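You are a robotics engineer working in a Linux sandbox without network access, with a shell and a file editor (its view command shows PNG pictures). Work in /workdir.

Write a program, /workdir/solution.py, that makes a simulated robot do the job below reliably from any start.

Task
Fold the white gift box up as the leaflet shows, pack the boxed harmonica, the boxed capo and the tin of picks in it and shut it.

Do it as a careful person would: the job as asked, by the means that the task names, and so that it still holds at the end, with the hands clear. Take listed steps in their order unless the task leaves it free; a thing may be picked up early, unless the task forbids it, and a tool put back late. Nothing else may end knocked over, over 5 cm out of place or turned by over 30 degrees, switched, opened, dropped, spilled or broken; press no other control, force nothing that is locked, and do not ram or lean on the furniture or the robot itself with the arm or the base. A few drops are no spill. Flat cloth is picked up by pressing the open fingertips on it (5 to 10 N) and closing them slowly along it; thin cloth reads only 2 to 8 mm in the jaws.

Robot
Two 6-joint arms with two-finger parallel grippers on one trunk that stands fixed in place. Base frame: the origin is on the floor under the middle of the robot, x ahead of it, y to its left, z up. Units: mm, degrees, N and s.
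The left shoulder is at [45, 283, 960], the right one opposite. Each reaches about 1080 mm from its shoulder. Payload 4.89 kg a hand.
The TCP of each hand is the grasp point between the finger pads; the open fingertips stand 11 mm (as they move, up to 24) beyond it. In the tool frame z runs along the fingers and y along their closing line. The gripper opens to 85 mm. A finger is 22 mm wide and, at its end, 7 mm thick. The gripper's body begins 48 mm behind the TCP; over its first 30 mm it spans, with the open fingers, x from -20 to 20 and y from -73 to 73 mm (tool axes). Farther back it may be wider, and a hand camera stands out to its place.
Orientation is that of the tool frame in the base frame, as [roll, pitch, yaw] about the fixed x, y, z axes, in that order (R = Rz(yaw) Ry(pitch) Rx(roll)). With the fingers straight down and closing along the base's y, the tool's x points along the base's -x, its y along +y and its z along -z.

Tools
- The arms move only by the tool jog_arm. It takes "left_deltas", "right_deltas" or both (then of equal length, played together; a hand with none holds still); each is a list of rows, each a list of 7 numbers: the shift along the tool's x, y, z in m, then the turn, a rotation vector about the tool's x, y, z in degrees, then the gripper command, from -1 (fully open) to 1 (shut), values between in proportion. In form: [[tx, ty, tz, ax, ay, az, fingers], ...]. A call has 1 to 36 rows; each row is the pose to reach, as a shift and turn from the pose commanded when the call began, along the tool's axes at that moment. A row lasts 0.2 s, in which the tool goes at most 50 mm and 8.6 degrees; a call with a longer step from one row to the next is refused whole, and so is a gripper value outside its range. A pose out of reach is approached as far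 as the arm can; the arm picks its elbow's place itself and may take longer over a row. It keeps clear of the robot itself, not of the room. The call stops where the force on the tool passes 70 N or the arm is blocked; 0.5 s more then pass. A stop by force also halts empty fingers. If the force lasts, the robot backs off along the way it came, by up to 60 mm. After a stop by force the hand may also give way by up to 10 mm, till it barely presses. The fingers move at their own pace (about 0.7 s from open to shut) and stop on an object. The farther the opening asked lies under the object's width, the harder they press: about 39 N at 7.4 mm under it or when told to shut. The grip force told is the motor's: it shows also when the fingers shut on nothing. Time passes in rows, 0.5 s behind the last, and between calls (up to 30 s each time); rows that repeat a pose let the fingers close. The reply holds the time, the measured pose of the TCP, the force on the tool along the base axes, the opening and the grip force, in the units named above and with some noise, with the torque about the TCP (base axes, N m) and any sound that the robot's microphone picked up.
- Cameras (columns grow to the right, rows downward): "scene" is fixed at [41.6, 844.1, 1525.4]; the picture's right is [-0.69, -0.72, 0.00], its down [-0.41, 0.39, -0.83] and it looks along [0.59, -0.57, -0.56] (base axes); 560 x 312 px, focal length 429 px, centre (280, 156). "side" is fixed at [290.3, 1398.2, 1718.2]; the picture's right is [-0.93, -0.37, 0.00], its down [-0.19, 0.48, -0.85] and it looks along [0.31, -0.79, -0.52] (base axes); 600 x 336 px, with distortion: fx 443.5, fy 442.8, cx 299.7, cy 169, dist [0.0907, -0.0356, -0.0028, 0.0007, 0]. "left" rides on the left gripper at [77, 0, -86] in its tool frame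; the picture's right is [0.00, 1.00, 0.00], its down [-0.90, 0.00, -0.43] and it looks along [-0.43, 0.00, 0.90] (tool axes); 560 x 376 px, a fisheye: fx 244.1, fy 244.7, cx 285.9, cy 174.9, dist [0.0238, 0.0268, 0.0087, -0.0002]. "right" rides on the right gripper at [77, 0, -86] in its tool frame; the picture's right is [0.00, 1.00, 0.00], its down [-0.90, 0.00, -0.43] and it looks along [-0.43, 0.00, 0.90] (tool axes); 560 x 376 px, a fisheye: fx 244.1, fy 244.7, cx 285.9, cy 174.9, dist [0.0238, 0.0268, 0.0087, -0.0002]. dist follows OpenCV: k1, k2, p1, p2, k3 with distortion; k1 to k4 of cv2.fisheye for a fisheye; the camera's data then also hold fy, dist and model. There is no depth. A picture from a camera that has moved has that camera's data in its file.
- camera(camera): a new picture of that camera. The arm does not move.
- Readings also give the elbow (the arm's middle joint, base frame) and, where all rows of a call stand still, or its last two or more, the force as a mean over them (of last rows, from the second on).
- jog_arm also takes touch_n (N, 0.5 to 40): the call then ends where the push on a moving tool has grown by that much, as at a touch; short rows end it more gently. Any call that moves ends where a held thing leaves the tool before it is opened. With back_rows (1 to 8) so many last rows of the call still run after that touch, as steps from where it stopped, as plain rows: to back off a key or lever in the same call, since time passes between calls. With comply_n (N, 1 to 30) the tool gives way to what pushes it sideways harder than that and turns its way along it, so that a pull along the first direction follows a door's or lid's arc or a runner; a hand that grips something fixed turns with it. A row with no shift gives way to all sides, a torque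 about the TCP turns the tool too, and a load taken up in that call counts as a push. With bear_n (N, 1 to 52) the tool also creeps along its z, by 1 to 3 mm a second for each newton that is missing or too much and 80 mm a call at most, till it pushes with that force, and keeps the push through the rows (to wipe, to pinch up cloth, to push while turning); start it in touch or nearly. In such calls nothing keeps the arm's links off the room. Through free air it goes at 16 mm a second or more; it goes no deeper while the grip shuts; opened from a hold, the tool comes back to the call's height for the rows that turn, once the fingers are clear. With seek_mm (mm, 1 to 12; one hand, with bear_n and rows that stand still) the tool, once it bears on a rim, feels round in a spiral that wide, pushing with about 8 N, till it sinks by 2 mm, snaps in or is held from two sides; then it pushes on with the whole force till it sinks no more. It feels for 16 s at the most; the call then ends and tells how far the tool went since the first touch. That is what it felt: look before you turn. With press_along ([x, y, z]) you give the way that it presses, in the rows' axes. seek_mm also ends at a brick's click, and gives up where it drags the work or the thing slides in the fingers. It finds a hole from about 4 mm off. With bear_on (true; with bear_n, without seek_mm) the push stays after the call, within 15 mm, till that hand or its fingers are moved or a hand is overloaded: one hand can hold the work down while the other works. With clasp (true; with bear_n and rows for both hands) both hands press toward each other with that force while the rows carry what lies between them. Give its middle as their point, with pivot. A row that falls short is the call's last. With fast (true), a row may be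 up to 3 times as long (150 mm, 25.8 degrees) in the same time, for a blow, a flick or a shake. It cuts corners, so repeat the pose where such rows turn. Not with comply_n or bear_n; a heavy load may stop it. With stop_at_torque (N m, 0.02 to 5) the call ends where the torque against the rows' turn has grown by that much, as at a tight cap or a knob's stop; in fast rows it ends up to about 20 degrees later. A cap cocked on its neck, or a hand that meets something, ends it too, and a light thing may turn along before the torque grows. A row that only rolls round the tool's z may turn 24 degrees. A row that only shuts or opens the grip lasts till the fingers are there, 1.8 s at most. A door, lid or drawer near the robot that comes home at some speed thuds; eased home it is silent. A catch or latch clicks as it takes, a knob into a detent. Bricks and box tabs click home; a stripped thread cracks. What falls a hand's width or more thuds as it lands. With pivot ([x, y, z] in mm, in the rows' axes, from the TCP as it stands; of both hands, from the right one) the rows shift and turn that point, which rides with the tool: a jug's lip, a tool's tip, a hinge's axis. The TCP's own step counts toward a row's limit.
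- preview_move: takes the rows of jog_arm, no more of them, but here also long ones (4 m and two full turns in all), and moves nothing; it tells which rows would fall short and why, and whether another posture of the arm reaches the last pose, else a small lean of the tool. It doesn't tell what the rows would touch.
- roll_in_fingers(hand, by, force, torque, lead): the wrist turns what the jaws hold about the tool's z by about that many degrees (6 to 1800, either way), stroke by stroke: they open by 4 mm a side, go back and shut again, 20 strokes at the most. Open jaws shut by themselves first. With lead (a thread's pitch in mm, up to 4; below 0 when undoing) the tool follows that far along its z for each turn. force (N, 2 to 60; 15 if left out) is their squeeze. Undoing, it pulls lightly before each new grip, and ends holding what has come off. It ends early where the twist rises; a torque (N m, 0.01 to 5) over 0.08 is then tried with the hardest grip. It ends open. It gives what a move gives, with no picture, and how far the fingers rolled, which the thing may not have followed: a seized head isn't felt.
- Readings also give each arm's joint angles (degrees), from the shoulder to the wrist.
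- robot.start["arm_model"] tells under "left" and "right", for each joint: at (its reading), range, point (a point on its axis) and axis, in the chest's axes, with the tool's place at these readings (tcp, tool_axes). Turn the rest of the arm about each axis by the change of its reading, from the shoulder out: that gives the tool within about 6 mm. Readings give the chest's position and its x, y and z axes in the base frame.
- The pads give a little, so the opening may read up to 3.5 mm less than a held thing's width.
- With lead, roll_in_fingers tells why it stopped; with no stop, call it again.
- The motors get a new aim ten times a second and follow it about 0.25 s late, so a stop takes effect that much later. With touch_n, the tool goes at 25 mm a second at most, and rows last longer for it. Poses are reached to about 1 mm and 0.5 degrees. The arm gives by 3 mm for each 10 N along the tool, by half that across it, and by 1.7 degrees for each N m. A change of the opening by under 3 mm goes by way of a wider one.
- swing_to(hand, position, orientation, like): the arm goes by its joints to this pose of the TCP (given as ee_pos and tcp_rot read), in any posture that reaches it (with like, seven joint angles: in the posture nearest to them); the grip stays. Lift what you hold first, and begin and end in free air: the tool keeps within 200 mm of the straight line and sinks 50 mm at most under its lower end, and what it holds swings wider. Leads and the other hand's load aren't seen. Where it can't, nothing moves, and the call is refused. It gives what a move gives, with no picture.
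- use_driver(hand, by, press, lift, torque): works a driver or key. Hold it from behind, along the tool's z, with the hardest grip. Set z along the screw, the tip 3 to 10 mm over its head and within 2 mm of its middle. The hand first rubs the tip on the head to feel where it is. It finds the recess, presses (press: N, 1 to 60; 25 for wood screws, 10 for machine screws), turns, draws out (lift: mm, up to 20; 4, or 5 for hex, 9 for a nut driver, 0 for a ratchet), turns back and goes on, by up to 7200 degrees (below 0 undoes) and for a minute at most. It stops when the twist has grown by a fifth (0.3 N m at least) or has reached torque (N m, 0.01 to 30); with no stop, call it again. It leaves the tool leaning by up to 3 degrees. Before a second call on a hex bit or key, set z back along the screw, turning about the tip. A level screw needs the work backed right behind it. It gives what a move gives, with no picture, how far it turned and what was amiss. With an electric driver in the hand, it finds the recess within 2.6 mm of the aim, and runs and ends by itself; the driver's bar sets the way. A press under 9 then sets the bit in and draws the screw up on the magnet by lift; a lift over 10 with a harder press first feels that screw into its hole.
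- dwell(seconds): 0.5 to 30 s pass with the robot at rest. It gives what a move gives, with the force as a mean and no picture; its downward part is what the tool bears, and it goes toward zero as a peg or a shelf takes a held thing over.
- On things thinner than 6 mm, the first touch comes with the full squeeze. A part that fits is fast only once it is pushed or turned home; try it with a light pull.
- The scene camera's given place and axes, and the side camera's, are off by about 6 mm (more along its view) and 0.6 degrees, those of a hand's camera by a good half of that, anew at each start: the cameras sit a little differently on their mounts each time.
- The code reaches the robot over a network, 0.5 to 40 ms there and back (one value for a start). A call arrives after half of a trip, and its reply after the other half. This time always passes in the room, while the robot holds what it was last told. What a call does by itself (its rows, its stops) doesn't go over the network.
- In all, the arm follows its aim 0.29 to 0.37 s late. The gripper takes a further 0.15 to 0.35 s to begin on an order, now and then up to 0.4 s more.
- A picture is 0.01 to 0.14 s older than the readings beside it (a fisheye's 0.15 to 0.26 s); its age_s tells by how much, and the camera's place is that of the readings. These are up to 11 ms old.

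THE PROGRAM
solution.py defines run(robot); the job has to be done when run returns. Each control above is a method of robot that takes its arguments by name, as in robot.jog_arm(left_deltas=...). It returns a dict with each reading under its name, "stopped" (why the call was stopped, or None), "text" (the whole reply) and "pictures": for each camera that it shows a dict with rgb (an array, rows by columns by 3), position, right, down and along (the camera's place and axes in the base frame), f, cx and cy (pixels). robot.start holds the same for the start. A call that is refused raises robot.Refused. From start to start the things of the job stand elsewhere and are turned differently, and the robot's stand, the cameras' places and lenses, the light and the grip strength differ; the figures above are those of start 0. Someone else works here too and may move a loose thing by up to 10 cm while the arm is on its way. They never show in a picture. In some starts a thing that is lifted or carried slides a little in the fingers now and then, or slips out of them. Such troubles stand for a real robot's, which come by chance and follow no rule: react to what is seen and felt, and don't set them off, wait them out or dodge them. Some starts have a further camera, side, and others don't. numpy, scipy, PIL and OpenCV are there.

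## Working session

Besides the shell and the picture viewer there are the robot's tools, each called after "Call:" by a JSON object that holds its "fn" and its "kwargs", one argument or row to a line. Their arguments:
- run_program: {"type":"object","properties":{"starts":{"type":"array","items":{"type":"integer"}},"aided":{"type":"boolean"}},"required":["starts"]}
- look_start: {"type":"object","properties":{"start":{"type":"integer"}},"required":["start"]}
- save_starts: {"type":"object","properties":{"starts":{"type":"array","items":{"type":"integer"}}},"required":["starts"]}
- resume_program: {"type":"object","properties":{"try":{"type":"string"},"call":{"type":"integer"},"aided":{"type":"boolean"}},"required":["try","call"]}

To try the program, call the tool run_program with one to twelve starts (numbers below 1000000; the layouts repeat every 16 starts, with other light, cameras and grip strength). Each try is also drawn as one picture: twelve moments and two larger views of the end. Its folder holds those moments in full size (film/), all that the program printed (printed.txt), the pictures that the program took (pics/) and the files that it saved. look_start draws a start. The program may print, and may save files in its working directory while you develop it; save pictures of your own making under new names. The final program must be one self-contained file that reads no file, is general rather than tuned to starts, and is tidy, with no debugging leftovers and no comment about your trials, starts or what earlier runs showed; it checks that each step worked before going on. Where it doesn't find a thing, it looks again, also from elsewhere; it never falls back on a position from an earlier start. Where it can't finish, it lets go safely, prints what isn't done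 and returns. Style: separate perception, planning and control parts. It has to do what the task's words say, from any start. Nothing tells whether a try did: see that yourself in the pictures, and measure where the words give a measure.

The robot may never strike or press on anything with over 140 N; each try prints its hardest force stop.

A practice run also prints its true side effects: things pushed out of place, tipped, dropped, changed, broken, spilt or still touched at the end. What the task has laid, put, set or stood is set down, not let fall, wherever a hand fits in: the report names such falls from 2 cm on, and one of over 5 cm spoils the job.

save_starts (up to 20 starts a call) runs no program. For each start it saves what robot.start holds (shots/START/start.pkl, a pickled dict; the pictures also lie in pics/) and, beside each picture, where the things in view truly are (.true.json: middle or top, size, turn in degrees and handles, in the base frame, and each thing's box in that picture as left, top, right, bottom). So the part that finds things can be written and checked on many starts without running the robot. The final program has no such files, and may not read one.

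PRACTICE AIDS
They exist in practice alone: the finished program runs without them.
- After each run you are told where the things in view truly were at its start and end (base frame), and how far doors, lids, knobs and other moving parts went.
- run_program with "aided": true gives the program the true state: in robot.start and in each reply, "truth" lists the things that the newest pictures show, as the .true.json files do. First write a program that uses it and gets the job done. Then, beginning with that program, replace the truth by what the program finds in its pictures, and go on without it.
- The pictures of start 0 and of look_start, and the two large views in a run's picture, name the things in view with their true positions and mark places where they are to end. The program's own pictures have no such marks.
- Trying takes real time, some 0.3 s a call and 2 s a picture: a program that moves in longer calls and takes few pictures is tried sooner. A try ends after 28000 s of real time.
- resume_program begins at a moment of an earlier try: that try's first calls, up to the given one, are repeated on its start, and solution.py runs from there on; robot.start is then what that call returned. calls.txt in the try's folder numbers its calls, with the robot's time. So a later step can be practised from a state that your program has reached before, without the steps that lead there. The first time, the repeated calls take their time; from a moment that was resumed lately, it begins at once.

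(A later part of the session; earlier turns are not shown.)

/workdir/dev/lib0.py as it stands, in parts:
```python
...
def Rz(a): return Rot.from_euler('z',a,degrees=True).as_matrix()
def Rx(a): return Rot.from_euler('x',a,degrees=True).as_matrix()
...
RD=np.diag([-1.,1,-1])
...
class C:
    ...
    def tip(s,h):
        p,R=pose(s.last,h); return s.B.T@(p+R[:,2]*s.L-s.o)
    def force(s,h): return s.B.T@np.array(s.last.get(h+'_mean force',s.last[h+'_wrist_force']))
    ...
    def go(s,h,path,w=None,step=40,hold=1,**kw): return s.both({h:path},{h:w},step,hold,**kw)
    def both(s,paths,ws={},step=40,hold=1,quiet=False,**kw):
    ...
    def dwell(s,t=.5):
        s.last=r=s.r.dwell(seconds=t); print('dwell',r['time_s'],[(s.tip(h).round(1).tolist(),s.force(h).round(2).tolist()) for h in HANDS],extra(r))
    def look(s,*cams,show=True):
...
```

Call:
{"fn": "resume_program", "kwargs": {
  "try": "runs/009_start3",
  "call": 4,
  "aided": true
}}

```text
start 3: the program ran to its end; ended at 90 s after 60 calls; force stops 0; side effects: fan box is still touched; picture: runs/013_start3/film.png
truly, at the start (base frame, mm): white gift box middle [755.0, -102.0, 741.0], turned 2.0 degrees; boxed harmonica middle [786.0, 318.0, 750.0], turned -90.0 degrees; white gift box inside top [755.0, -100.0, 743.0], turned 2.0 degrees; boxed capo middle [643.0, -340.0, 749.0], turned 12.0 degrees; tin of picks middle [680.0, 300.0, 748.0], turned 13.0 degrees; white gift box lid flap middle [746.0, 223.0, 741.0], turned to -0.0 degrees (shut 90.0, open 0.0); white gift box lid middle [749.0, 119.0, 741.0], turned to 0.0 degrees (shut 90.0, open 0.0); white gift box left lid wing middle [651.0, 120.0, 741.0], turned to 0.0 degrees (shut 90.0, open 0.0); white gift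 box left front ear middle [650.0, -217.0, 741.0], turned to -0.0 degrees (shut 90.0, open 0.0); white gift box right lid wing middle [846.0, 125.0, 741.0], turned to 0.0 degrees (shut 90.0, open 0.0); white gift box wall top middle [759.0, -245.0, 741.0], turned to -0.0 degrees (shut 90.0, open 0.0); white gift box inner wall middle [760.0, -274.0, 741.0], turned to -0.0 degrees (shut 90.0, open 0.0); white gift box front wall middle [758.0, -215.0, 741.0], turned to -0.0 degrees (shut 90.0, open 0.0); white gift box left side middle [647.0, -105.0, 741.0], turned to -0.0 degrees (shut 90.0, open 0.0); white gift box back wall middle [752.0, 11.0, 741.0], turned to -0.0 degrees (shut 90.0, open 0.0); white gift box left back ear middle [644.0, 8.0, 741.0], turned to 0.0 degrees (shut 90.0, open 0.0)
truly, at the end (base frame, mm): white gift box middle [759.0, -102.0, 741.0], turned 1.0 degrees; boxed harmonica middle [786.0, 318.0, 750.0], turned -90.0 degrees; white gift box inside top [759.0, -100.0, 743.0], turned 1.0 degrees; boxed capo middle [643.0, -340.0, 749.0], turned 12.0 degrees; tin of picks middle [680.0, 300.0, 748.0], turned 13.0 degrees; white gift box left side middle [651.0, -105.0, 744.0], turned to 4.6 degrees (shut 90.0, open 0.0); white gift box back wall middle [756.0, 11.0, 741.0], turned to 0.1 degrees (shut 90.0, open 0.0); white gift box right side middle [867.0, -99.0, 742.0], turned to 0.1 degrees (shut 90.0, open 0.0); white gift box left back ear middle [648.0, 8.0, 744.0], turned to 0.1 degrees (shut 90.0, open 0.0); white gift box left front ear middle [654.0, -217.0, 744.0], turned to -0.0 degrees (shut 90.0, open 0.0); white gift box right back ear middle [864.0, 13.0, 742.0], turned to 0.1 degrees (shut 90.0, open 0.0); white gift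 box front wall middle [762.0, -215.0, 742.0], turned to -0.0 degrees (shut 90.0, open 0.0); white gift box wall top middle [762.0, -245.0, 742.0], turned to -0.0 degrees (shut 90.0, open 0.0); white gift box lid middle [753.0, 119.0, 742.0], turned to -0.1 degrees (shut 90.0, open 0.0); white gift box right front ear middle [869.0, -212.0, 742.0], turned to -0.0 degrees (shut 90.0, open 0.0); white gift box inner wall middle [763.0, -275.0, 742.0], turned to -0.0 degrees (shut 90.0, open 0.0)
truly, parts that move: white gift box lid flap turns from 90 (shut) to 0 (open) degrees: -0 at the start, -0 to -0 on the way, -0 at the end; white gift box lid turns from 90 (shut) to 0 (open) degrees: 0 at the start, -0.1 to 0 on the way, -0.1 at the end; white gift box left lid wing turns from 90 (shut) to 0 (open) degrees: 0 at the start, 0 to 0 on the way, 0 at the end; white gift box left front ear turns from 90 (shut) to 0 (open) degrees: -0 at the start, -0 to -0 on the way, -0 at the end; white gift box right lid wing turns from 90 (shut) to 0 (open) degrees: 0 at the start, 0 to 0 on the way, 0 at the end; white gift box wall top turns from 90 (shut) to 0 (open) degrees: -0 at the start, -0 to -0 on the way, -0 at the end; white gift box inner wall turns from 90 (shut) to 0 (open) degrees: -0 at the start, -0 to -0 on the way, -0 at the end; white gift box front wall turns from 90 (shut) to 0 (open) degrees: -0 at the start, -0 to -0 on the way, -0 at the end
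back tilt 9
   [-139.5   25.8    1.8] [-8.8 -3.   1.4] -136.3
   [2] [-139.4   25.8    2.2] [-7.7 -0.8 -0.2]
   [4] [-139.3   25.7    4.5] [-6.7 -0.3 -0.6]
   [6] [-139.2   25.9    5.9] [-5.3 -1.2 -1. ]
   [8] [-138.6   25.8    7.7] [-6.2 -0.4 -1.3]
   [10] [-138.5   25.7   10.1] [-6.3 -0.2 -1.5]
   [12] [-138.1   26.    10.6] [-7.2 -2.7 -1.5]
   [14] [-137.7   26.    13. ] [-7.1 -0.4 -2.1]
back tilt 9
   [-139.    25.5    1.9] [-8.3 -0.3  2.2] -136.3
   [4, 8] [-138.3   25.3    8.2] [-8.5  0.5 -1. ]
back tilt 14
   [-137.7   25.7    1.9] [-13.1  -1.2   2.4] -132.6
   [4, 8, 12, 14] [-136.2   25.6   12. ] [-13.7  -1.6  -0.3]
back vert 9
   [-137.6   24.3    0.3] [-9.2  1.   1. ] -133.7
   [4, 8, 12, 14] [-136.1   24.3   12. ] [-9.4  1.2 -1.7]
side vert 9
   [-143.4   24.7    0.1] [-8.1 -0.1  1.2] -140.2
   [4, 8, 12, 14] [-142.3   24.8   10.3] [-8.3  1.3 -2. ]
side vert 9
   [-143.1   24.1   -0.1] [-9.  -0.1  3.5] -140.0
   [4, 8, 12, 16, 20, 24] [-139.7   23.9   19.2] [-11.4   0.4  -0.6]
friction
[-60.3   4.5   4.7] [ 2.7 -1.   4. ]
[-61.8   4.9   4.6] [ 1.  -0.1  4.5]
[-63.8   4.8   4.8] [ 1.8 -0.6  3.9]
[-66.4   4.9   4.8] [ 2.8 -0.5  5.1]
[-70.5   5.2   4.5] [ 1.8 -0.8  3.4]
[-73.    5.    4.7] [ 1.7 -0.2  2.8]
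[-75.4   4.8   4.6] [ 1.8 -0.2  2.7]
```

```bash
cd /workdir
cat > dev/e1.py <<'E'
np.set_printoptions(suppress=True)
def run(robot):
    c=C(robot,(757.5,-102,740),1.65)
    R=Rx(10)@Rz(90)@RD
    y=25
    x=-133-6.5-5
    c.go('right',[((x-3,y,8),R),((x,y,8),R)])
    c.go('right',[((x,y,-5),R)],touch_n=3,step=5,hold=0)
    z=c.tip('right')[2]+.2
    x+=9
    for k in range(5):
        c.go('right',[((x,y,z),R)],hold=3); f=c.force('right')
        if f[0]<-13: break
        x+=(14+f[0])*.45
    c.go('right',[((x+52*(1-np.cos(t)),y,z+52*np.sin(t)),R) for t in np.radians(np.arange(4,41,4))],hold=3); T=c.look('right')
    if T['white gift box left side']['now']<10: return
    def P(th,r=44):
        t=np.radians(th)
        if th<=90: return (-81.5-52*np.cos(t)-1.4*np.sin(t)-7,y,max(1,1.4+52*np.sin(t)-4))
        return (-81.5-r*np.cos(t)-1.4*np.sin(t)-7,y,1.4+r*np.sin(t)-1.4*np.cos(t)+2)
    def arc(a,b,hold=3):
        n=int(abs(b-a)/10)+1
        c.go('right',[(P(t),R) for t in np.linspace(a,b,n+1)],hold=hold); c.look('right')
    arc(50,93); c.dwell(1); c.dwell(5); c.dwell(25)
    arc(93,30); 
    for k in range(3): arc(30,93); arc(93,30)
    arc(30,125); c.dwell(1); c.dwell(20); arc(125,55)
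    arc(55,137); arc(137,65); c.look('scene','side','left')
E
cat dev/lib0.py dev/e1.py > solution.py
```

```text
(no output)
```

Call:
{"fn": "resume_program", "kwargs": {
  "try": "runs/009_start3",
  "call": 4,
  "aided": true
}}

```text
start 3: the program ran to its end; ended at 109 s after 39 calls; force stops 0; side effects: fan box is still touched; picture: runs/014_start3/film.png
truly, at the start (base frame, mm): white gift box middle [755.0, -102.0, 741.0], turned 2.0 degrees; boxed harmonica middle [786.0, 318.0, 750.0], turned -90.0 degrees; white gift box inside top [755.0, -100.0, 743.0], turned 2.0 degrees; boxed capo middle [643.0, -340.0, 749.0], turned 12.0 degrees; tin of picks middle [680.0, 300.0, 748.0], turned 13.0 degrees; white gift box lid flap middle [746.0, 223.0, 741.0], turned to -0.0 degrees (shut 90.0, open 0.0); white gift box lid middle [749.0, 119.0, 741.0], turned to 0.0 degrees (shut 90.0, open 0.0); white gift box left lid wing middle [651.0, 120.0, 741.0], turned to 0.0 degrees (shut 90.0, open 0.0); white gift box left front ear middle [650.0, -217.0, 741.0], turned to -0.0 degrees (shut 90.0, open 0.0); white gift box right lid wing middle [846.0, 125.0, 741.0], turned to 0.0 degrees (shut 90.0, open 0.0); white gift box wall top middle [759.0, -245.0, 741.0], turned to -0.0 degrees (shut 90.0, open 0.0); white gift box inner wall middle [760.0, -274.0, 741.0], turned to -0.0 degrees (shut 90.0, open 0.0); white gift box front wall middle [758.0, -215.0, 741.0], turned to -0.0 degrees (shut 90.0, open 0.0); white gift box left side middle [647.0, -105.0, 741.0], turned to -0.0 degrees (shut 90.0, open 0.0); white gift box back wall middle [752.0, 11.0, 741.0], turned to -0.0 degrees (shut 90.0, open 0.0); white gift box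 left back ear middle [644.0, 8.0, 741.0], turned to 0.0 degrees (shut 90.0, open 0.0)
truly, at the end (base frame, mm): white gift box middle [759.0, -102.0, 741.0], turned 2.0 degrees; boxed harmonica middle [786.0, 318.0, 750.0], turned -90.0 degrees; white gift box inside top [759.0, -100.0, 743.0], turned 2.0 degrees; boxed capo middle [643.0, -340.0, 749.0], turned 12.0 degrees; white gift box left side middle [652.0, -105.0, 749.0], turned to 16.6 degrees (shut 90.0, open 0.0); white gift box back wall middle [755.0, 11.0, 741.0], turned to 0.2 degrees (shut 90.0, open 0.0); white gift box left back ear middle [648.0, 7.0, 749.0], turned to 0.2 degrees (shut 90.0, open 0.0); white gift box right side middle [867.0, -99.0, 742.0], turned to 0.2 degrees (shut 90.0, open 0.0); white gift box right back ear middle [863.0, 14.0, 742.0], turned to 0.3 degrees (shut 90.0, open 0.0); white gift box left front ear middle [655.0, -218.0, 749.0], turned to -0.0 degrees (shut 90.0, open 0.0); white gift box front wall middle [762.0, -215.0, 742.0], turned to 0.2 degrees (shut 90.0, open 0.0); white gift box lid middle [752.0, 119.0, 742.0], turned to -0.1 degrees (shut 90.0, open 0.0); white gift box right front ear middle [870.0, -211.0, 742.0], turned to -0.0 degrees (shut 90.0, open 0.0); white gift box wall top middle [763.0, -245.0, 742.0], turned to -0.0 degrees (shut 90.0, open 0.0); white gift box right lid wing middle [849.0, 125.0, 742.0], turned to -0.0 degrees (shut 90.0, open 0.0); white gift box left lid wing middle [654.0, 119.0, 742.0], turned to -0.0 degrees (shut 90.0, open 0.0)
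truly, parts that move: white gift box lid flap turns from 90 (shut) to 0 (open) degrees: -0 at the start, -0 to -0 on the way, -0 at the end; white gift box lid turns from 90 (shut) to 0 (open) degrees: 0 at the start, -0.1 to 0 on the way, -0.1 at the end; white gift box left lid wing turns from 90 (shut) to 0 (open) degrees: 0 at the start, 0 to 0 on the way, -0 at the end; white gift box left front ear turns from 90 (shut) to 0 (open) degrees: -0 at the start, -0 to -0 on the way, -0 at the end; white gift box right lid wing turns from 90 (shut) to 0 (open) degrees: 0 at the start, 0 to 0 on the way, -0 at the end; white gift box wall top turns from 90 (shut) to 0 (open) degrees: -0 at the start, -0 to -0 on the way, -0 at the end; white gift box inner wall turns from 90 (shut) to 0 (open) degrees: -0 at the start, -0 to -0 on the way, -0 at the end; white gift box front wall turns from 90 (shut) to 0 (open) degrees: -0 at the start, -0 to 0.2 on the way, 0.2 at the end
2] w 0.0 []
   truth {'left side': 41.7} [([759.0, -102.0, 741.0], 2.0, 0)]
21.9 right want [-87.6  25.   47.4] tip [-87.3  25.4  46.7] F [-0.3 -0.1  0. ] w 0.0 []
   truth {'left side': 16.7} [([759.0, -102.0, 741.0], 2.0, 0)]
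dwell 23.5 [([11.7, 30.0, 8.6], [1.58, 1.96, 30.12]), ([-87.4, 25.5, 46.7], [0.1, -0.06, -0.11])] []
dwell 29.0 [([11.6, 30.0, 8.6], [1.39, 1.84, 30.1]), ([-87.4, 25.5, 46.7], [0.07, -0.05, 0.13])] []
dwell 54.5 [([11.5, 29.8, 8.6], [1.32, 1.73, 30.15]), ([-87.4, 25.5, 46.7], [-0.04, 0.02, -0.01])] []
57.3 right want [-134.2   25.    23.4] tip [-134.    26.6   24. ] F [-0.1 -0.3  0. ] w 0.0 []
   truth {'left side': 16.7} [([759.0, -102.0, 741.0], 2.0, 0)]
60.2 right want [-87.6  25.   47.4] tip [-87.3  25.9  48. ] F [ 0.2  0.1 -0.1] w 0.0 []
   truth {'left side': 16.7} [([759.0, -102.0, 741.0], 2.0, 0)]
63.0 right want [-134.2   25.    23.4] tip [-134.3   25.    24.1] F [ 0.   0.2 -0.1] w 0.0 []
   truth {'left side': 16.7} [([759.0, -102.0, 741.0], 2.0, 0)]
65.9 right want [-87.6  25.   47.4] tip [-87.2  25.7  47.6] F [ 0.1 -0.1 -0.2] w 0.0 []
   truth {'left side': 16.7} [([759.0, -102.0, 741.0], 2.0, 0)]
68.8 right want [-134.2   25.    23.4] tip [-133.6   25.2   22.9] F [-0.   0.  -0.2] w 0.0 []
   truth {'left side': 16.7} [([759.0, -102.0, 741.0], 2.0, 0)]
71.6 right want [-87.6  25.   47.4] tip [-86.9  25.9  47.2] F [0.  0.2 0. ] w 0.0 []
   truth {'left side': 16.7} [([759.0, -102.0, 741.0], 2.0, 0)]
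74.5 right want [-134.2   25.    23.4] tip [-134.6   25.9   24.4] F [ 0.  -0.3  0.2] w 0.0 []
   truth {'left side': 16.7} [([759.0, -102.0, 741.0], 2.0, 0)]
77.9 right want [-64.4  25.   40.2] tip [-63.9  24.8  40.1] F [0.2 0.1 0.1] w 0.0 []
   truth {'left side': 16.7} [([759.0, -102.0, 741.0], 2.0, 0)]
dwell 79.5 [([11.4, 29.7, 8.6], [0.8, 1.24, 30.12]), ([-63.9, 24.8, 40.1], [-0.02, 0.03, -0.03])] []
dwell 100.0 [([11.4, 29.6, 8.6], [0.98, 1.32, 30.19]), ([-63.9, 24.8, 40.1], [-0.0, -0.06, 0.01])] []
103.0 right want [-119.5   25.    40. ] tip [-119.1   25.9   40.9] F [-0.1 -0.3 -0.1] w 0.0 []
   truth {'left side': 16.6} [([759.0, -102.0, 741.0], 2.0, 0)]
106.3 right want [-57.3  25.   34.4] tip [-56.4  25.1  34.2] F [0.  0.1 0.1] w 0.0 []
   truth {'left side': 16.6} [([759.0, -102.0, 741.0], 2.0, 0)]
109.3 right want [-111.7   25.    44.5] tip [-111.6   26.5   44.2] F [-0.2  0.1 -0.2] w 0.0 []
   truth {'left side': 16.6} [([759.0, -102.0, 741.0], 2.0, 0)]
   truth {'left side': 16.6} [([759.0, -102.0, 741.0], 2.0, 0)]
```

```bash
cd /workdir; dev/p 150 | head -22
```

```text
/workdir/runs/014_start3/
10.6 right want [-144.5   25.     8. ] tip [-144.    25.9    7.9] F [ 0.3 -0.3  0.3] w 0.0 []
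11.9 right want [-144.5   25.    -5. ] tip [-145.    24.9    1.9] F [-0.9  0.9  2.3] w 0.0 ["stopped in row 3 (right hand): the force on the tool chan
13.3 right want [-135.5   25.     2.1] tip [-138.9   25.3    1.8] F [-10.   -0.9   2.4] w 0.0 []
14.8 right want [-133.7   25.     2.1] tip [-138.3   25.3    1.9] F [-12.8  -0.7   2.9] w 0.0 []
16.2 right want [-133.2   25.     2.1] tip [-137.8   25.4    1.8] F [-14.1  -3.    3.1] w 0.0 []
19.4 right want [-121.    25.    35.5] tip [-123.2   25.6   36.2] F [-9.8 -0.4  3.2] w 0.0 []
   truth {'left side': 41.7} [([759.0, -102.0, 741.0], 2.0, 0)]
21.9 right want [-87.6  25.   47.4] tip [-87.3  25.4  46.7] F [-0.3 -0.1  0. ] w 0.0 []
   truth {'left side': 16.7} [([759.0, -102.0, 741.0], 2.0, 0)]
dwell 23.5 [([11.7, 30.0, 8.6], [1.58, 1.96, 30.12]), ([-87.4, 25.5, 46.7], [0.1, -0.06, -0.11])] []
dwell 29.0 [([11.6, 30.0, 8.6], [1.39, 1.84, 30.1]), ([-87.4, 25.5, 46.7], [0.07, -0.05, 0.13])] []
dwell 54.5 [([11.5, 29.8, 8.6], [1.32, 1.73, 30.15]), ([-87.4, 25.5, 46.7], [-0.04, 0.02, -0.01])] []
57.3 right want [-134.2   25.    23.4] tip [-134.    26.6   24. ] F [-0.1 -0.3  0. ] w 0.0 []
   truth {'left side': 16.7} [([759.0, -102.0, 741.0], 2.0, 0)]
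60.2 right want [-87.6  25.   47.4] tip [-87.3  25.9  48. ] F [ 0.2  0.1 -0.1] w 0.0 []
   truth {'left side': 16.7} [([759.0, -102.0, 741.0], 2.0, 0)]
63.0 right want [-134.2   25.    23.4] tip [-134.3   25.    24.1] F [ 0.   0.2 -0.1] w 0.0 []
   truth {'left side': 16.7} [([759.0, -102.0, 741.0], 2.0, 0)]
65.9 right want [-87.6  25.   47.4] tip [-87.2  25.7  47.6] F [ 0.1 -0.1 -0.2] w 0.0 []
   truth {'left side': 16.7} [([759.0, -102.0, 741.0], 2.0, 0)]
68.8 right want [-134.2   25.    23.4] tip [-133.6   25.2   22.9] F [-0.   0.  -0.2] w 0.0 []
```

```bash
cd /workdir; head -14 runs/014_start3/calls.txt; cat > dev/e1.py <<'E'
np.set_printoptions(suppress=True)
def run(robot):
    c=C(robot,(758.7,-102,740),1.65)
    R=Rx(10)@Rz(90)@RD
    y=25
    def P(th,r=42):
        t=np.radians(th)
        if th<=90: return (-81.5-52*np.cos(t)-1.4*np.sin(t)-6.5,y,max(3,1.4+52*np.sin(t)-10))
        return (-81.5-r*np.cos(t)-1.4*np.sin(t)-6.5,y,1.4+r*np.sin(t)-1.4*np.cos(t)+2)
    def arc(a,b,hold=3):
        n=int(abs(b-a)/10)+1
        c.both({'right':[(P(t),R) for t in np.linspace(a,b,n+1)]},hold=hold,quiet=True); T=c.look('right',show=False)
        print(b,c.tip('right').round(1),c.force('right').round(2),T['white gift box left side']['now'])
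    c.go('right',[((-132,y,30),R),((-142,y,18),R),((-146,y,4),R)])
    arc(10,60);arc(60,93); c.dwell(1); c.dwell(5); c.dwell(25)
    arc(93,30); 
    for k in range(3): arc(30,93); arc(93,30)
    arc(30,125); c.dwell(1); c.dwell(20); arc(125,55)
    arc(55,137); arc(137,65); c.look('scene','side','left')
E
cat dev/lib0.py dev/e1.py > solution.py
```

```text
1 4.2 s jog_arm
2 5.6 s jog_arm
3 7.0 s jog_arm
4 8.6 s jog_arm
5 10.6 s jog_arm
6 11.9 s jog_arm
7 13.3 s jog_arm
8 14.8 s jog_arm
9 16.2 s jog_arm
10 19.4 s jog_arm
11 19.5 s camera
12 21.9 s jog_arm
13 21.9 s camera
14 23.5 s dwell
```

Call:
{"fn": "resume_program", "kwargs": {
  "try": "runs/014_start3",
  "call": 10,
  "aided": true
}}

```text
start 3: the program ran to its end; ended at 113 s after 35 calls; force stops 0; side effects: fan box is still touched; picture: runs/015_start3/film.png
truly, at the start (base frame, mm): white gift box middle [755.0, -102.0, 741.0], turned 2.0 degrees; boxed harmonica middle [786.0, 318.0, 750.0], turned -90.0 degrees; white gift box inside top [755.0, -100.0, 743.0], turned 2.0 degrees; boxed capo middle [643.0, -340.0, 749.0], turned 12.0 degrees; tin of picks middle [680.0, 300.0, 748.0], turned 13.0 degrees; white gift box lid flap middle [746.0, 223.0, 741.0], turned to -0.0 degrees (shut 90.0, open 0.0); white gift box lid middle [749.0, 119.0, 741.0], turned to 0.0 degrees (shut 90.0, open 0.0); white gift box left lid wing middle [651.0, 120.0, 741.0], turned to 0.0 degrees (shut 90.0, open 0.0); white gift box left front ear middle [650.0, -217.0, 741.0], turned to -0.0 degrees (shut 90.0, open 0.0); white gift box right lid wing middle [846.0, 125.0, 741.0], turned to 0.0 degrees (shut 90.0, open 0.0); white gift box wall top middle [759.0, -245.0, 741.0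], turned to -0.0 degrees (shut 90.0, open 0.0); white gift box inner wall middle [760.0, -274.0, 741.0], turned to -0.0 degrees (shut 90.0, open 0.0); white gift box front wall middle [758.0, -215.0, 741.0], turned to -0.0 degrees (shut 90.0, open 0.0); white gift box left side middle [647.0, -105.0, 741.0], turned to -0.0 degrees (shut 90.0, open 0.0); white gift box back wall middle [752.0, 11.0, 741.0], turned to -0.0 degrees (shut 90.0, open 0.0); white gift box left back ear middle [644.0, 8.0, 741.0], turned to 0.0 degrees (shut 90.0, open 0.0)
truly, at the end (base frame, mm): white gift box middle [760.0, -102.0, 741.0], turned 2.0 degrees; boxed harmonica middle [786.0, 318.0, 750.0], turned -90.0 degrees; white gift box inside top [760.0, -100.0, 743.0], turned 2.0 degrees; boxed capo middle [643.0, -340.0, 749.0], turned 12.0 degrees; white gift box left side middle [672.0, -105.0, 767.0], turned to 76.1 degrees (shut 90.0, open 0.0); white gift box back wall middle [756.0, 11.0, 742.0], turned to 0.3 degrees (shut 90.0, open 0.0); white gift box left back ear middle [668.0, 8.0, 767.0], turned to -0.3 degrees (shut 90.0, open 0.0); white gift box right side middle [868.0, -99.0, 742.0], turned to 0.2 degrees (shut 90.0, open 0.0); white gift box right back ear middle [864.0, 14.0, 742.0], turned to 0.3 degrees (shut 90.0, open 0.0); white gift box left front ear middle [675.0, -217.0, 767.0], turned to -0.1 degrees (shut 90.0, open 0.0); white gift box front wall middle [763.0, -215.0, 742.0], turned to 0.1 degrees (shut 90.0, open 0.0); white gift box lid middle [753.0, 119.0, 742.0], turned to -0.3 degrees (shut 90.0, open 0.0); white gift box right front ear middle [871.0, -211.0, 742.0], turned to -0.0 degrees (shut 90.0, open 0.0); white gift box wall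 top middle [764.0, -245.0, 742.0], turned to -0.0 degrees (shut 90.0, open 0.0); white gift box right lid wing middle [850.0, 126.0, 742.0], turned to -0.0 degrees (shut 90.0, open 0.0); white gift box left lid wing middle [655.0, 120.0, 742.0], turned to -0.0 degrees (shut 90.0, open 0.0)
truly, parts that move: white gift box lid flap turns from 90 (shut) to 0 (open) degrees: -0 at the start, -0 to -0 on the way, -0 at the end; white gift box lid turns from 90 (shut) to 0 (open) degrees: 0 at the start, -0.3 to 0 on the way, -0.3 at the end; white gift box left lid wing turns from 90 (shut) to 0 (open) degrees: 0 at the start, 0 to 0 on the way, -0 at the end; white gift box left front ear turns from 90 (shut) to 0 (open) degrees: -0 at the start, -0.1 to -0 on the way, -0.1 at the end; white gift box right lid wing turns from 90 (shut) to 0 (open) degrees: 0 at the start, 0 to 0 on the way, -0 at the end; white gift box wall top turns from 90 (shut) to 0 (open) degrees: -0 at the start, -0 to -0 on the way, -0 at the end; white gift box inner wall turns from 90 (shut) to 0 (open) degrees: -0 at the start, -0 to -0 on the way, -0 at the end; white gift box front wall turns from 90 (shut) to 0 (open) degrees: -0 at the start, -0 to 0.2 on the way, 0.1 at the end
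20.9 right want [-146   25    4] tip [-143.1   25.9    4.4] F [ 0.5 -0.5  0.4] w 0.0 []
60 [-117.    25.6   40.3] [-15.11  -1.9   13.78] 53.5
93 [-84.4  25.7  49.6] [-2.99 -0.87  9.45] 93.4
dwell 27.3 [([11.2, 29.9, 8.6], [4.16, 1.59, 29.03]), ([-84.3, 25.7, 49.5], [-2.94, -0.56, 9.4])] []
dwell 32.8 [([11.1, 29.9, 8.6], [3.97, 1.44, 29.11]), ([-84.1, 25.7, 49.5], [-2.56, -0.79, 9.32])] []
dwell 58.4 [([11.0, 29.9, 8.6], [3.68, 1.28, 29.24]), ([-84.1, 25.7, 49.5], [-2.15, -0.67, 8.95])] []
30 [-134.9   25.4   19.7] [-13.92   0.54   8.07] 24.3
93 [-84.2  25.5  49.4] [-2.7   1.23 10.04] 93.7
30 [-135.1   25.3   18.4] [-15.39  -0.44   8.06] 22.9
93 [-84.1  25.3  49.5] [-2.88 -0.76 11.17] 93.7
30 [-135.1   25.    19.5] [-11.73  -1.17   6.93] 23.8
93 [-84.4  25.2  49.3] [-2.86  0.54 10.15] 93.3
30 [-134.5   25.4   19.9] [-15.44  -1.35   8.67] 24.4
125 [-61.5  24.6  41.7] [0.56 1.48 7.06] 122.8
dwell 83.3 [([11.4, 29.8, 8.6], [4.53, 0.83, 29.2]), ([-61.5, 24.6, 41.6], [0.84, 1.59, 6.62])] []
dwell 103.9 [([11.0, 29.7, 8.6], [3.94, 0.83, 29.28]), ([-61.5, 24.3, 41.3], [0.8, 1.12, 6.3])] []
55 [-117.2   24.4   41.8] [-12.01  -5.77  22.2 ] 60.3
137 [-55.6  24.7  35.6] [-0.01  0.55  3.94] 133.8
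65 [-108.2   24.6   37.8] [-0.42  0.14 -0.35] 76.1
   truth {'left side': 76.1} [([760.0, -102.0, 741.0], 2.0, 0)]
```

```bash
cd /workdir
cat > dev/e1.py <<'E'
np.set_printoptions(suppress=True)
def run(robot):
    c=C(robot,(758.7,-102,740),1.65)
    R=Rx(10)@RD
    y=5
    def P(th,r=42):
        t=np.radians(th)
        if th<=90: return (-81.5-52*np.cos(t)-1.4*np.sin(t)-11,y,max(3,1.4+52*np.sin(t)-10))
        return (-81.5-r*np.cos(t)-1.4*np.sin(t)-11,y,1.4+r*np.sin(t)-1.4*np.cos(t)+1)
    def rep(b):
        T=c.look('left',show=False)
        if 'white gift box left side' not in T: T=c.look('right',show=False)
        th=T['white gift box left side']['now']; p=c.tip('right'); F=-c.force('right'); t=np.radians(th)
        r=(-52*np.cos(t),52*np.sin(t)) if th<90 else (p[0]+11+81.5,p[2]-1.4)
        print(b,p.round(1),(-F).round(2),th,'tau',round(r[1]*F[0]-r[0]*F[2]))
    def arc(a,b,hold=4):
        n=int(abs(b-a)/10)+1
        c.both({'right':[(P(t),R) for t in np.linspace(a,b,n+1)]},hold=hold,quiet=True); rep(b)
    def dw(t): c.last=robot.dwell(seconds=t); rep('dwell %d'%t)
    c.go('right',[((-135,25,30),Rx(10)@Rz(90)@RD),((-160,25,30),Rx(10)@Rz(90)@RD),((-160,y,10),R),((-146,y,4),R)])
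    arc(10,50);arc(50,70);arc(70,90); dw(2); dw(30); dw(30)
    arc(90,75);arc(75,60);arc(60,30); 
    for k in range(2): arc(30,90); arc(90,30)
    arc(30,110); arc(110,125); dw(30); arc(125,50)
    arc(50,139); arc(139,110); arc(110,95); arc(95,65)
E
cat dev/lib0.py dev/e1.py > solution.py
```

```text
(no output)
```

Call:
{"fn": "resume_program", "kwargs": {
  "try": "runs/014_start3",
  "call": 10,
  "aided": true
}}

```text
start 3: the program ran to its end; ended at 162 s after 43 calls; force stops 0; side effects: fan box is still touched; picture: runs/016_start3/film.png
truly, at the start (base frame, mm): white gift box middle [755.0, -102.0, 741.0], turned 2.0 degrees; boxed harmonica middle [786.0, 318.0, 750.0], turned -90.0 degrees; white gift box inside top [755.0, -100.0, 743.0], turned 2.0 degrees; boxed capo middle [643.0, -340.0, 749.0], turned 12.0 degrees; tin of picks middle [680.0, 300.0, 748.0], turned 13.0 degrees; white gift box lid flap middle [746.0, 223.0, 741.0], turned to -0.0 degrees (shut 90.0, open 0.0); white gift box lid middle [749.0, 119.0, 741.0], turned to 0.0 degrees (shut 90.0, open 0.0); white gift box left lid wing middle [651.0, 120.0, 741.0], turned to 0.0 degrees (shut 90.0, open 0.0); white gift box left front ear middle [650.0, -217.0, 741.0], turned to -0.0 degrees (shut 90.0, open 0.0); white gift box right lid wing middle [846.0, 125.0, 741.0], turned to 0.0 degrees (shut 90.0, open 0.0); white gift box wall top middle [759.0, -245.0, 741.0], turned to -0.0 degrees (shut 90.0, open 0.0); white gift box inner wall middle [760.0, -274.0, 741.0], turned to -0.0 degrees (shut 90.0, open 0.0); white gift box front wall middle [758.0, -215.0, 741.0], turned to -0.0 degrees (shut 90.0, open 0.0); white gift box left side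 middle [647.0, -105.0, 741.0], turned to -0.0 degrees (shut 90.0, open 0.0); white gift box back wall middle [752.0, 11.0, 741.0], turned to -0.0 degrees (shut 90.0, open 0.0); white gift box left back ear middle [644.0, 8.0, 741.0], turned to 0.0 degrees (shut 90.0, open 0.0)
truly, at the end (base frame, mm): white gift box middle [759.0, -102.0, 741.0], turned 2.0 degrees; boxed harmonica middle [786.0, 318.0, 750.0], turned -90.0 degrees; white gift box inside top [759.0, -101.0, 743.0], turned 2.0 degrees; boxed capo middle [643.0, -340.0, 749.0], turned 12.0 degrees; tin of picks middle [680.0, 300.0, 748.0], turned 13.0 degrees; white gift box left side middle [672.0, -105.0, 768.0], turned to 78.5 degrees (shut 90.0, open 0.0); white gift box back wall middle [755.0, 11.0, 741.0], turned to 0.2 degrees (shut 90.0, open 0.0); white gift box right side middle [867.0, -99.0, 742.0], turned to 0.2 degrees (shut 90.0, open 0.0); white gift box left back ear middle [668.0, 7.0, 767.0], turned to -0.9 degrees (shut 90.0, open 0.0); white gift box left front ear middle [676.0, -218.0, 767.0], turned to -0.9 degrees (shut 90.0, open 0.0); white gift box right back ear middle [863.0, 14.0, 742.0], turned to 0.3 degrees (shut 90.0, open 0.0); white gift box front wall middle [763.0, -216.0, 742.0], turned to 0.0 degrees (shut 90.0, open 0.0); white gift box lid middle [752.0, 119.0, 742.0], turned to -0.1 degrees (shut 90.0, open 0.0); white gift box right front ear middle [871.0, -211.0, 742.0], turned to -0.0 degrees (shut 90.0, open 0.0); white gift box wall top middle [764.0, -245.0, 742.0], turned to -0.0 degrees (shut 90.0, open 0.0); white gift box right lid wing middle [849.0, 126.0, 742.0], turned to -0.0 degrees (shut 90.0, open 0.0)
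truly, parts that move: white gift box lid flap turns from 90 (shut) to 0 (open) degrees: -0 at the start, -0 to -0 on the way, -0 at the end; white gift box lid turns from 90 (shut) to 0 (open) degrees: 0 at the start, -0.1 to 0 on the way, -0.1 at the end; white gift box left lid wing turns from 90 (shut) to 0 (open) degrees: 0 at the start, 0 to 0 on the way, 0 at the end; white gift box left front ear turns from 90 (shut) to 0 (open) degrees: -0 at the start, -5.7 to -0 on the way, -0.9 at the end; white gift box right lid wing turns from 90 (shut) to 0 (open) degrees: 0 at the start, 0 to 0 on the way, -0 at the end; white gift box wall top turns from 90 (shut) to 0 (open) degrees: -0 at the start, -0 to -0 on the way, -0 at the end; white gift box inner wall turns from 90 (shut) to 0 (open) degrees: -0 at the start, -0 to -0 on the way, -0 at the end; white gift box front wall turns from 90 (shut) to 0 (open) degrees: -0 at the start, -0 to 0.2 on the way, 0 at the end
23.1 right want [-146    5    4] tip [-143.1    3.9    2.3] F [-1.6  0.5 -0.7] w 0.0 []
50 [-124.7    5.4   29.6] [-3.86 -1.21 -1.3 ] 53.1 tau 201
70 [-109.9    5.4   39.7] [-2.91  0.42 -1.29] 71.8 tau 165
90 [-91.8   5.4  42.8] [-3.71  0.57 -1.65] 92.5 tau 152
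dwell 2 [-91.7   5.4  42.8] [-3.57  0.69 -1.64] 92.6 tau 146
dwell 30 [-91.5   5.1  42.9] [-3.11  0.22 -1.48] 92.7 tau 128
dwell 30 [-91.5   5.1  43. ] [-2.99 -0.18 -1.29] 92.7 tau 123
75 [-103.9    5.9   41.1] [-1.71  0.34  0.42] 78.4 tau 83
60 [-116.5    5.6   35.7] [-0.87 -0.35  0.06] 64.0 tau 39
30 [-133.8    4.6   17. ] [ 0.09  0.22 -0.01] 53.8 tau -3
90 [-92.5   4.4  43.8] [-2.64 -1.29 -1.11] 91.3 tau 112
30 [-134.9    4.8   16.7] [-0.27 -0.02 -0.12] 53.8 tau 15
90 [-91.5   5.4  43.7] [-2.97  1.23 -1.18] 92.7 tau 124
30 [-135.7    4.    16.6] [-0.09 -0.05 -0.25] 53.8 tau 12
110 [-77.6   5.   41.6] [-3.51  0.73  0.02] 111.6 tau 141
125 [-67.1   4.6  37.4] [-3.49  0.81  0.73] 126.6 tau 144
dwell 30 [-66.8   4.4  37.5] [-3.02  0.53  0.58] 126.8 tau 124
50 [-123.5    5.1   30.1] [-0.12  0.2  -0.19] 75.1 tau 9
139 [-60.2   4.3  32.2] [-5.48  0.59  3.01] 137.5 tau 266
110 [-77.3   4.8  42.6] [-1.15  0.27  0.91] 111.8 tau 61
95 [-87.5   4.7  43.3] [-1.34  0.07  0.  ] 97.9 tau 56
65 [-112.5    5.    38.5] [-0.2   0.05  0.01] 78.5 tau 10
```

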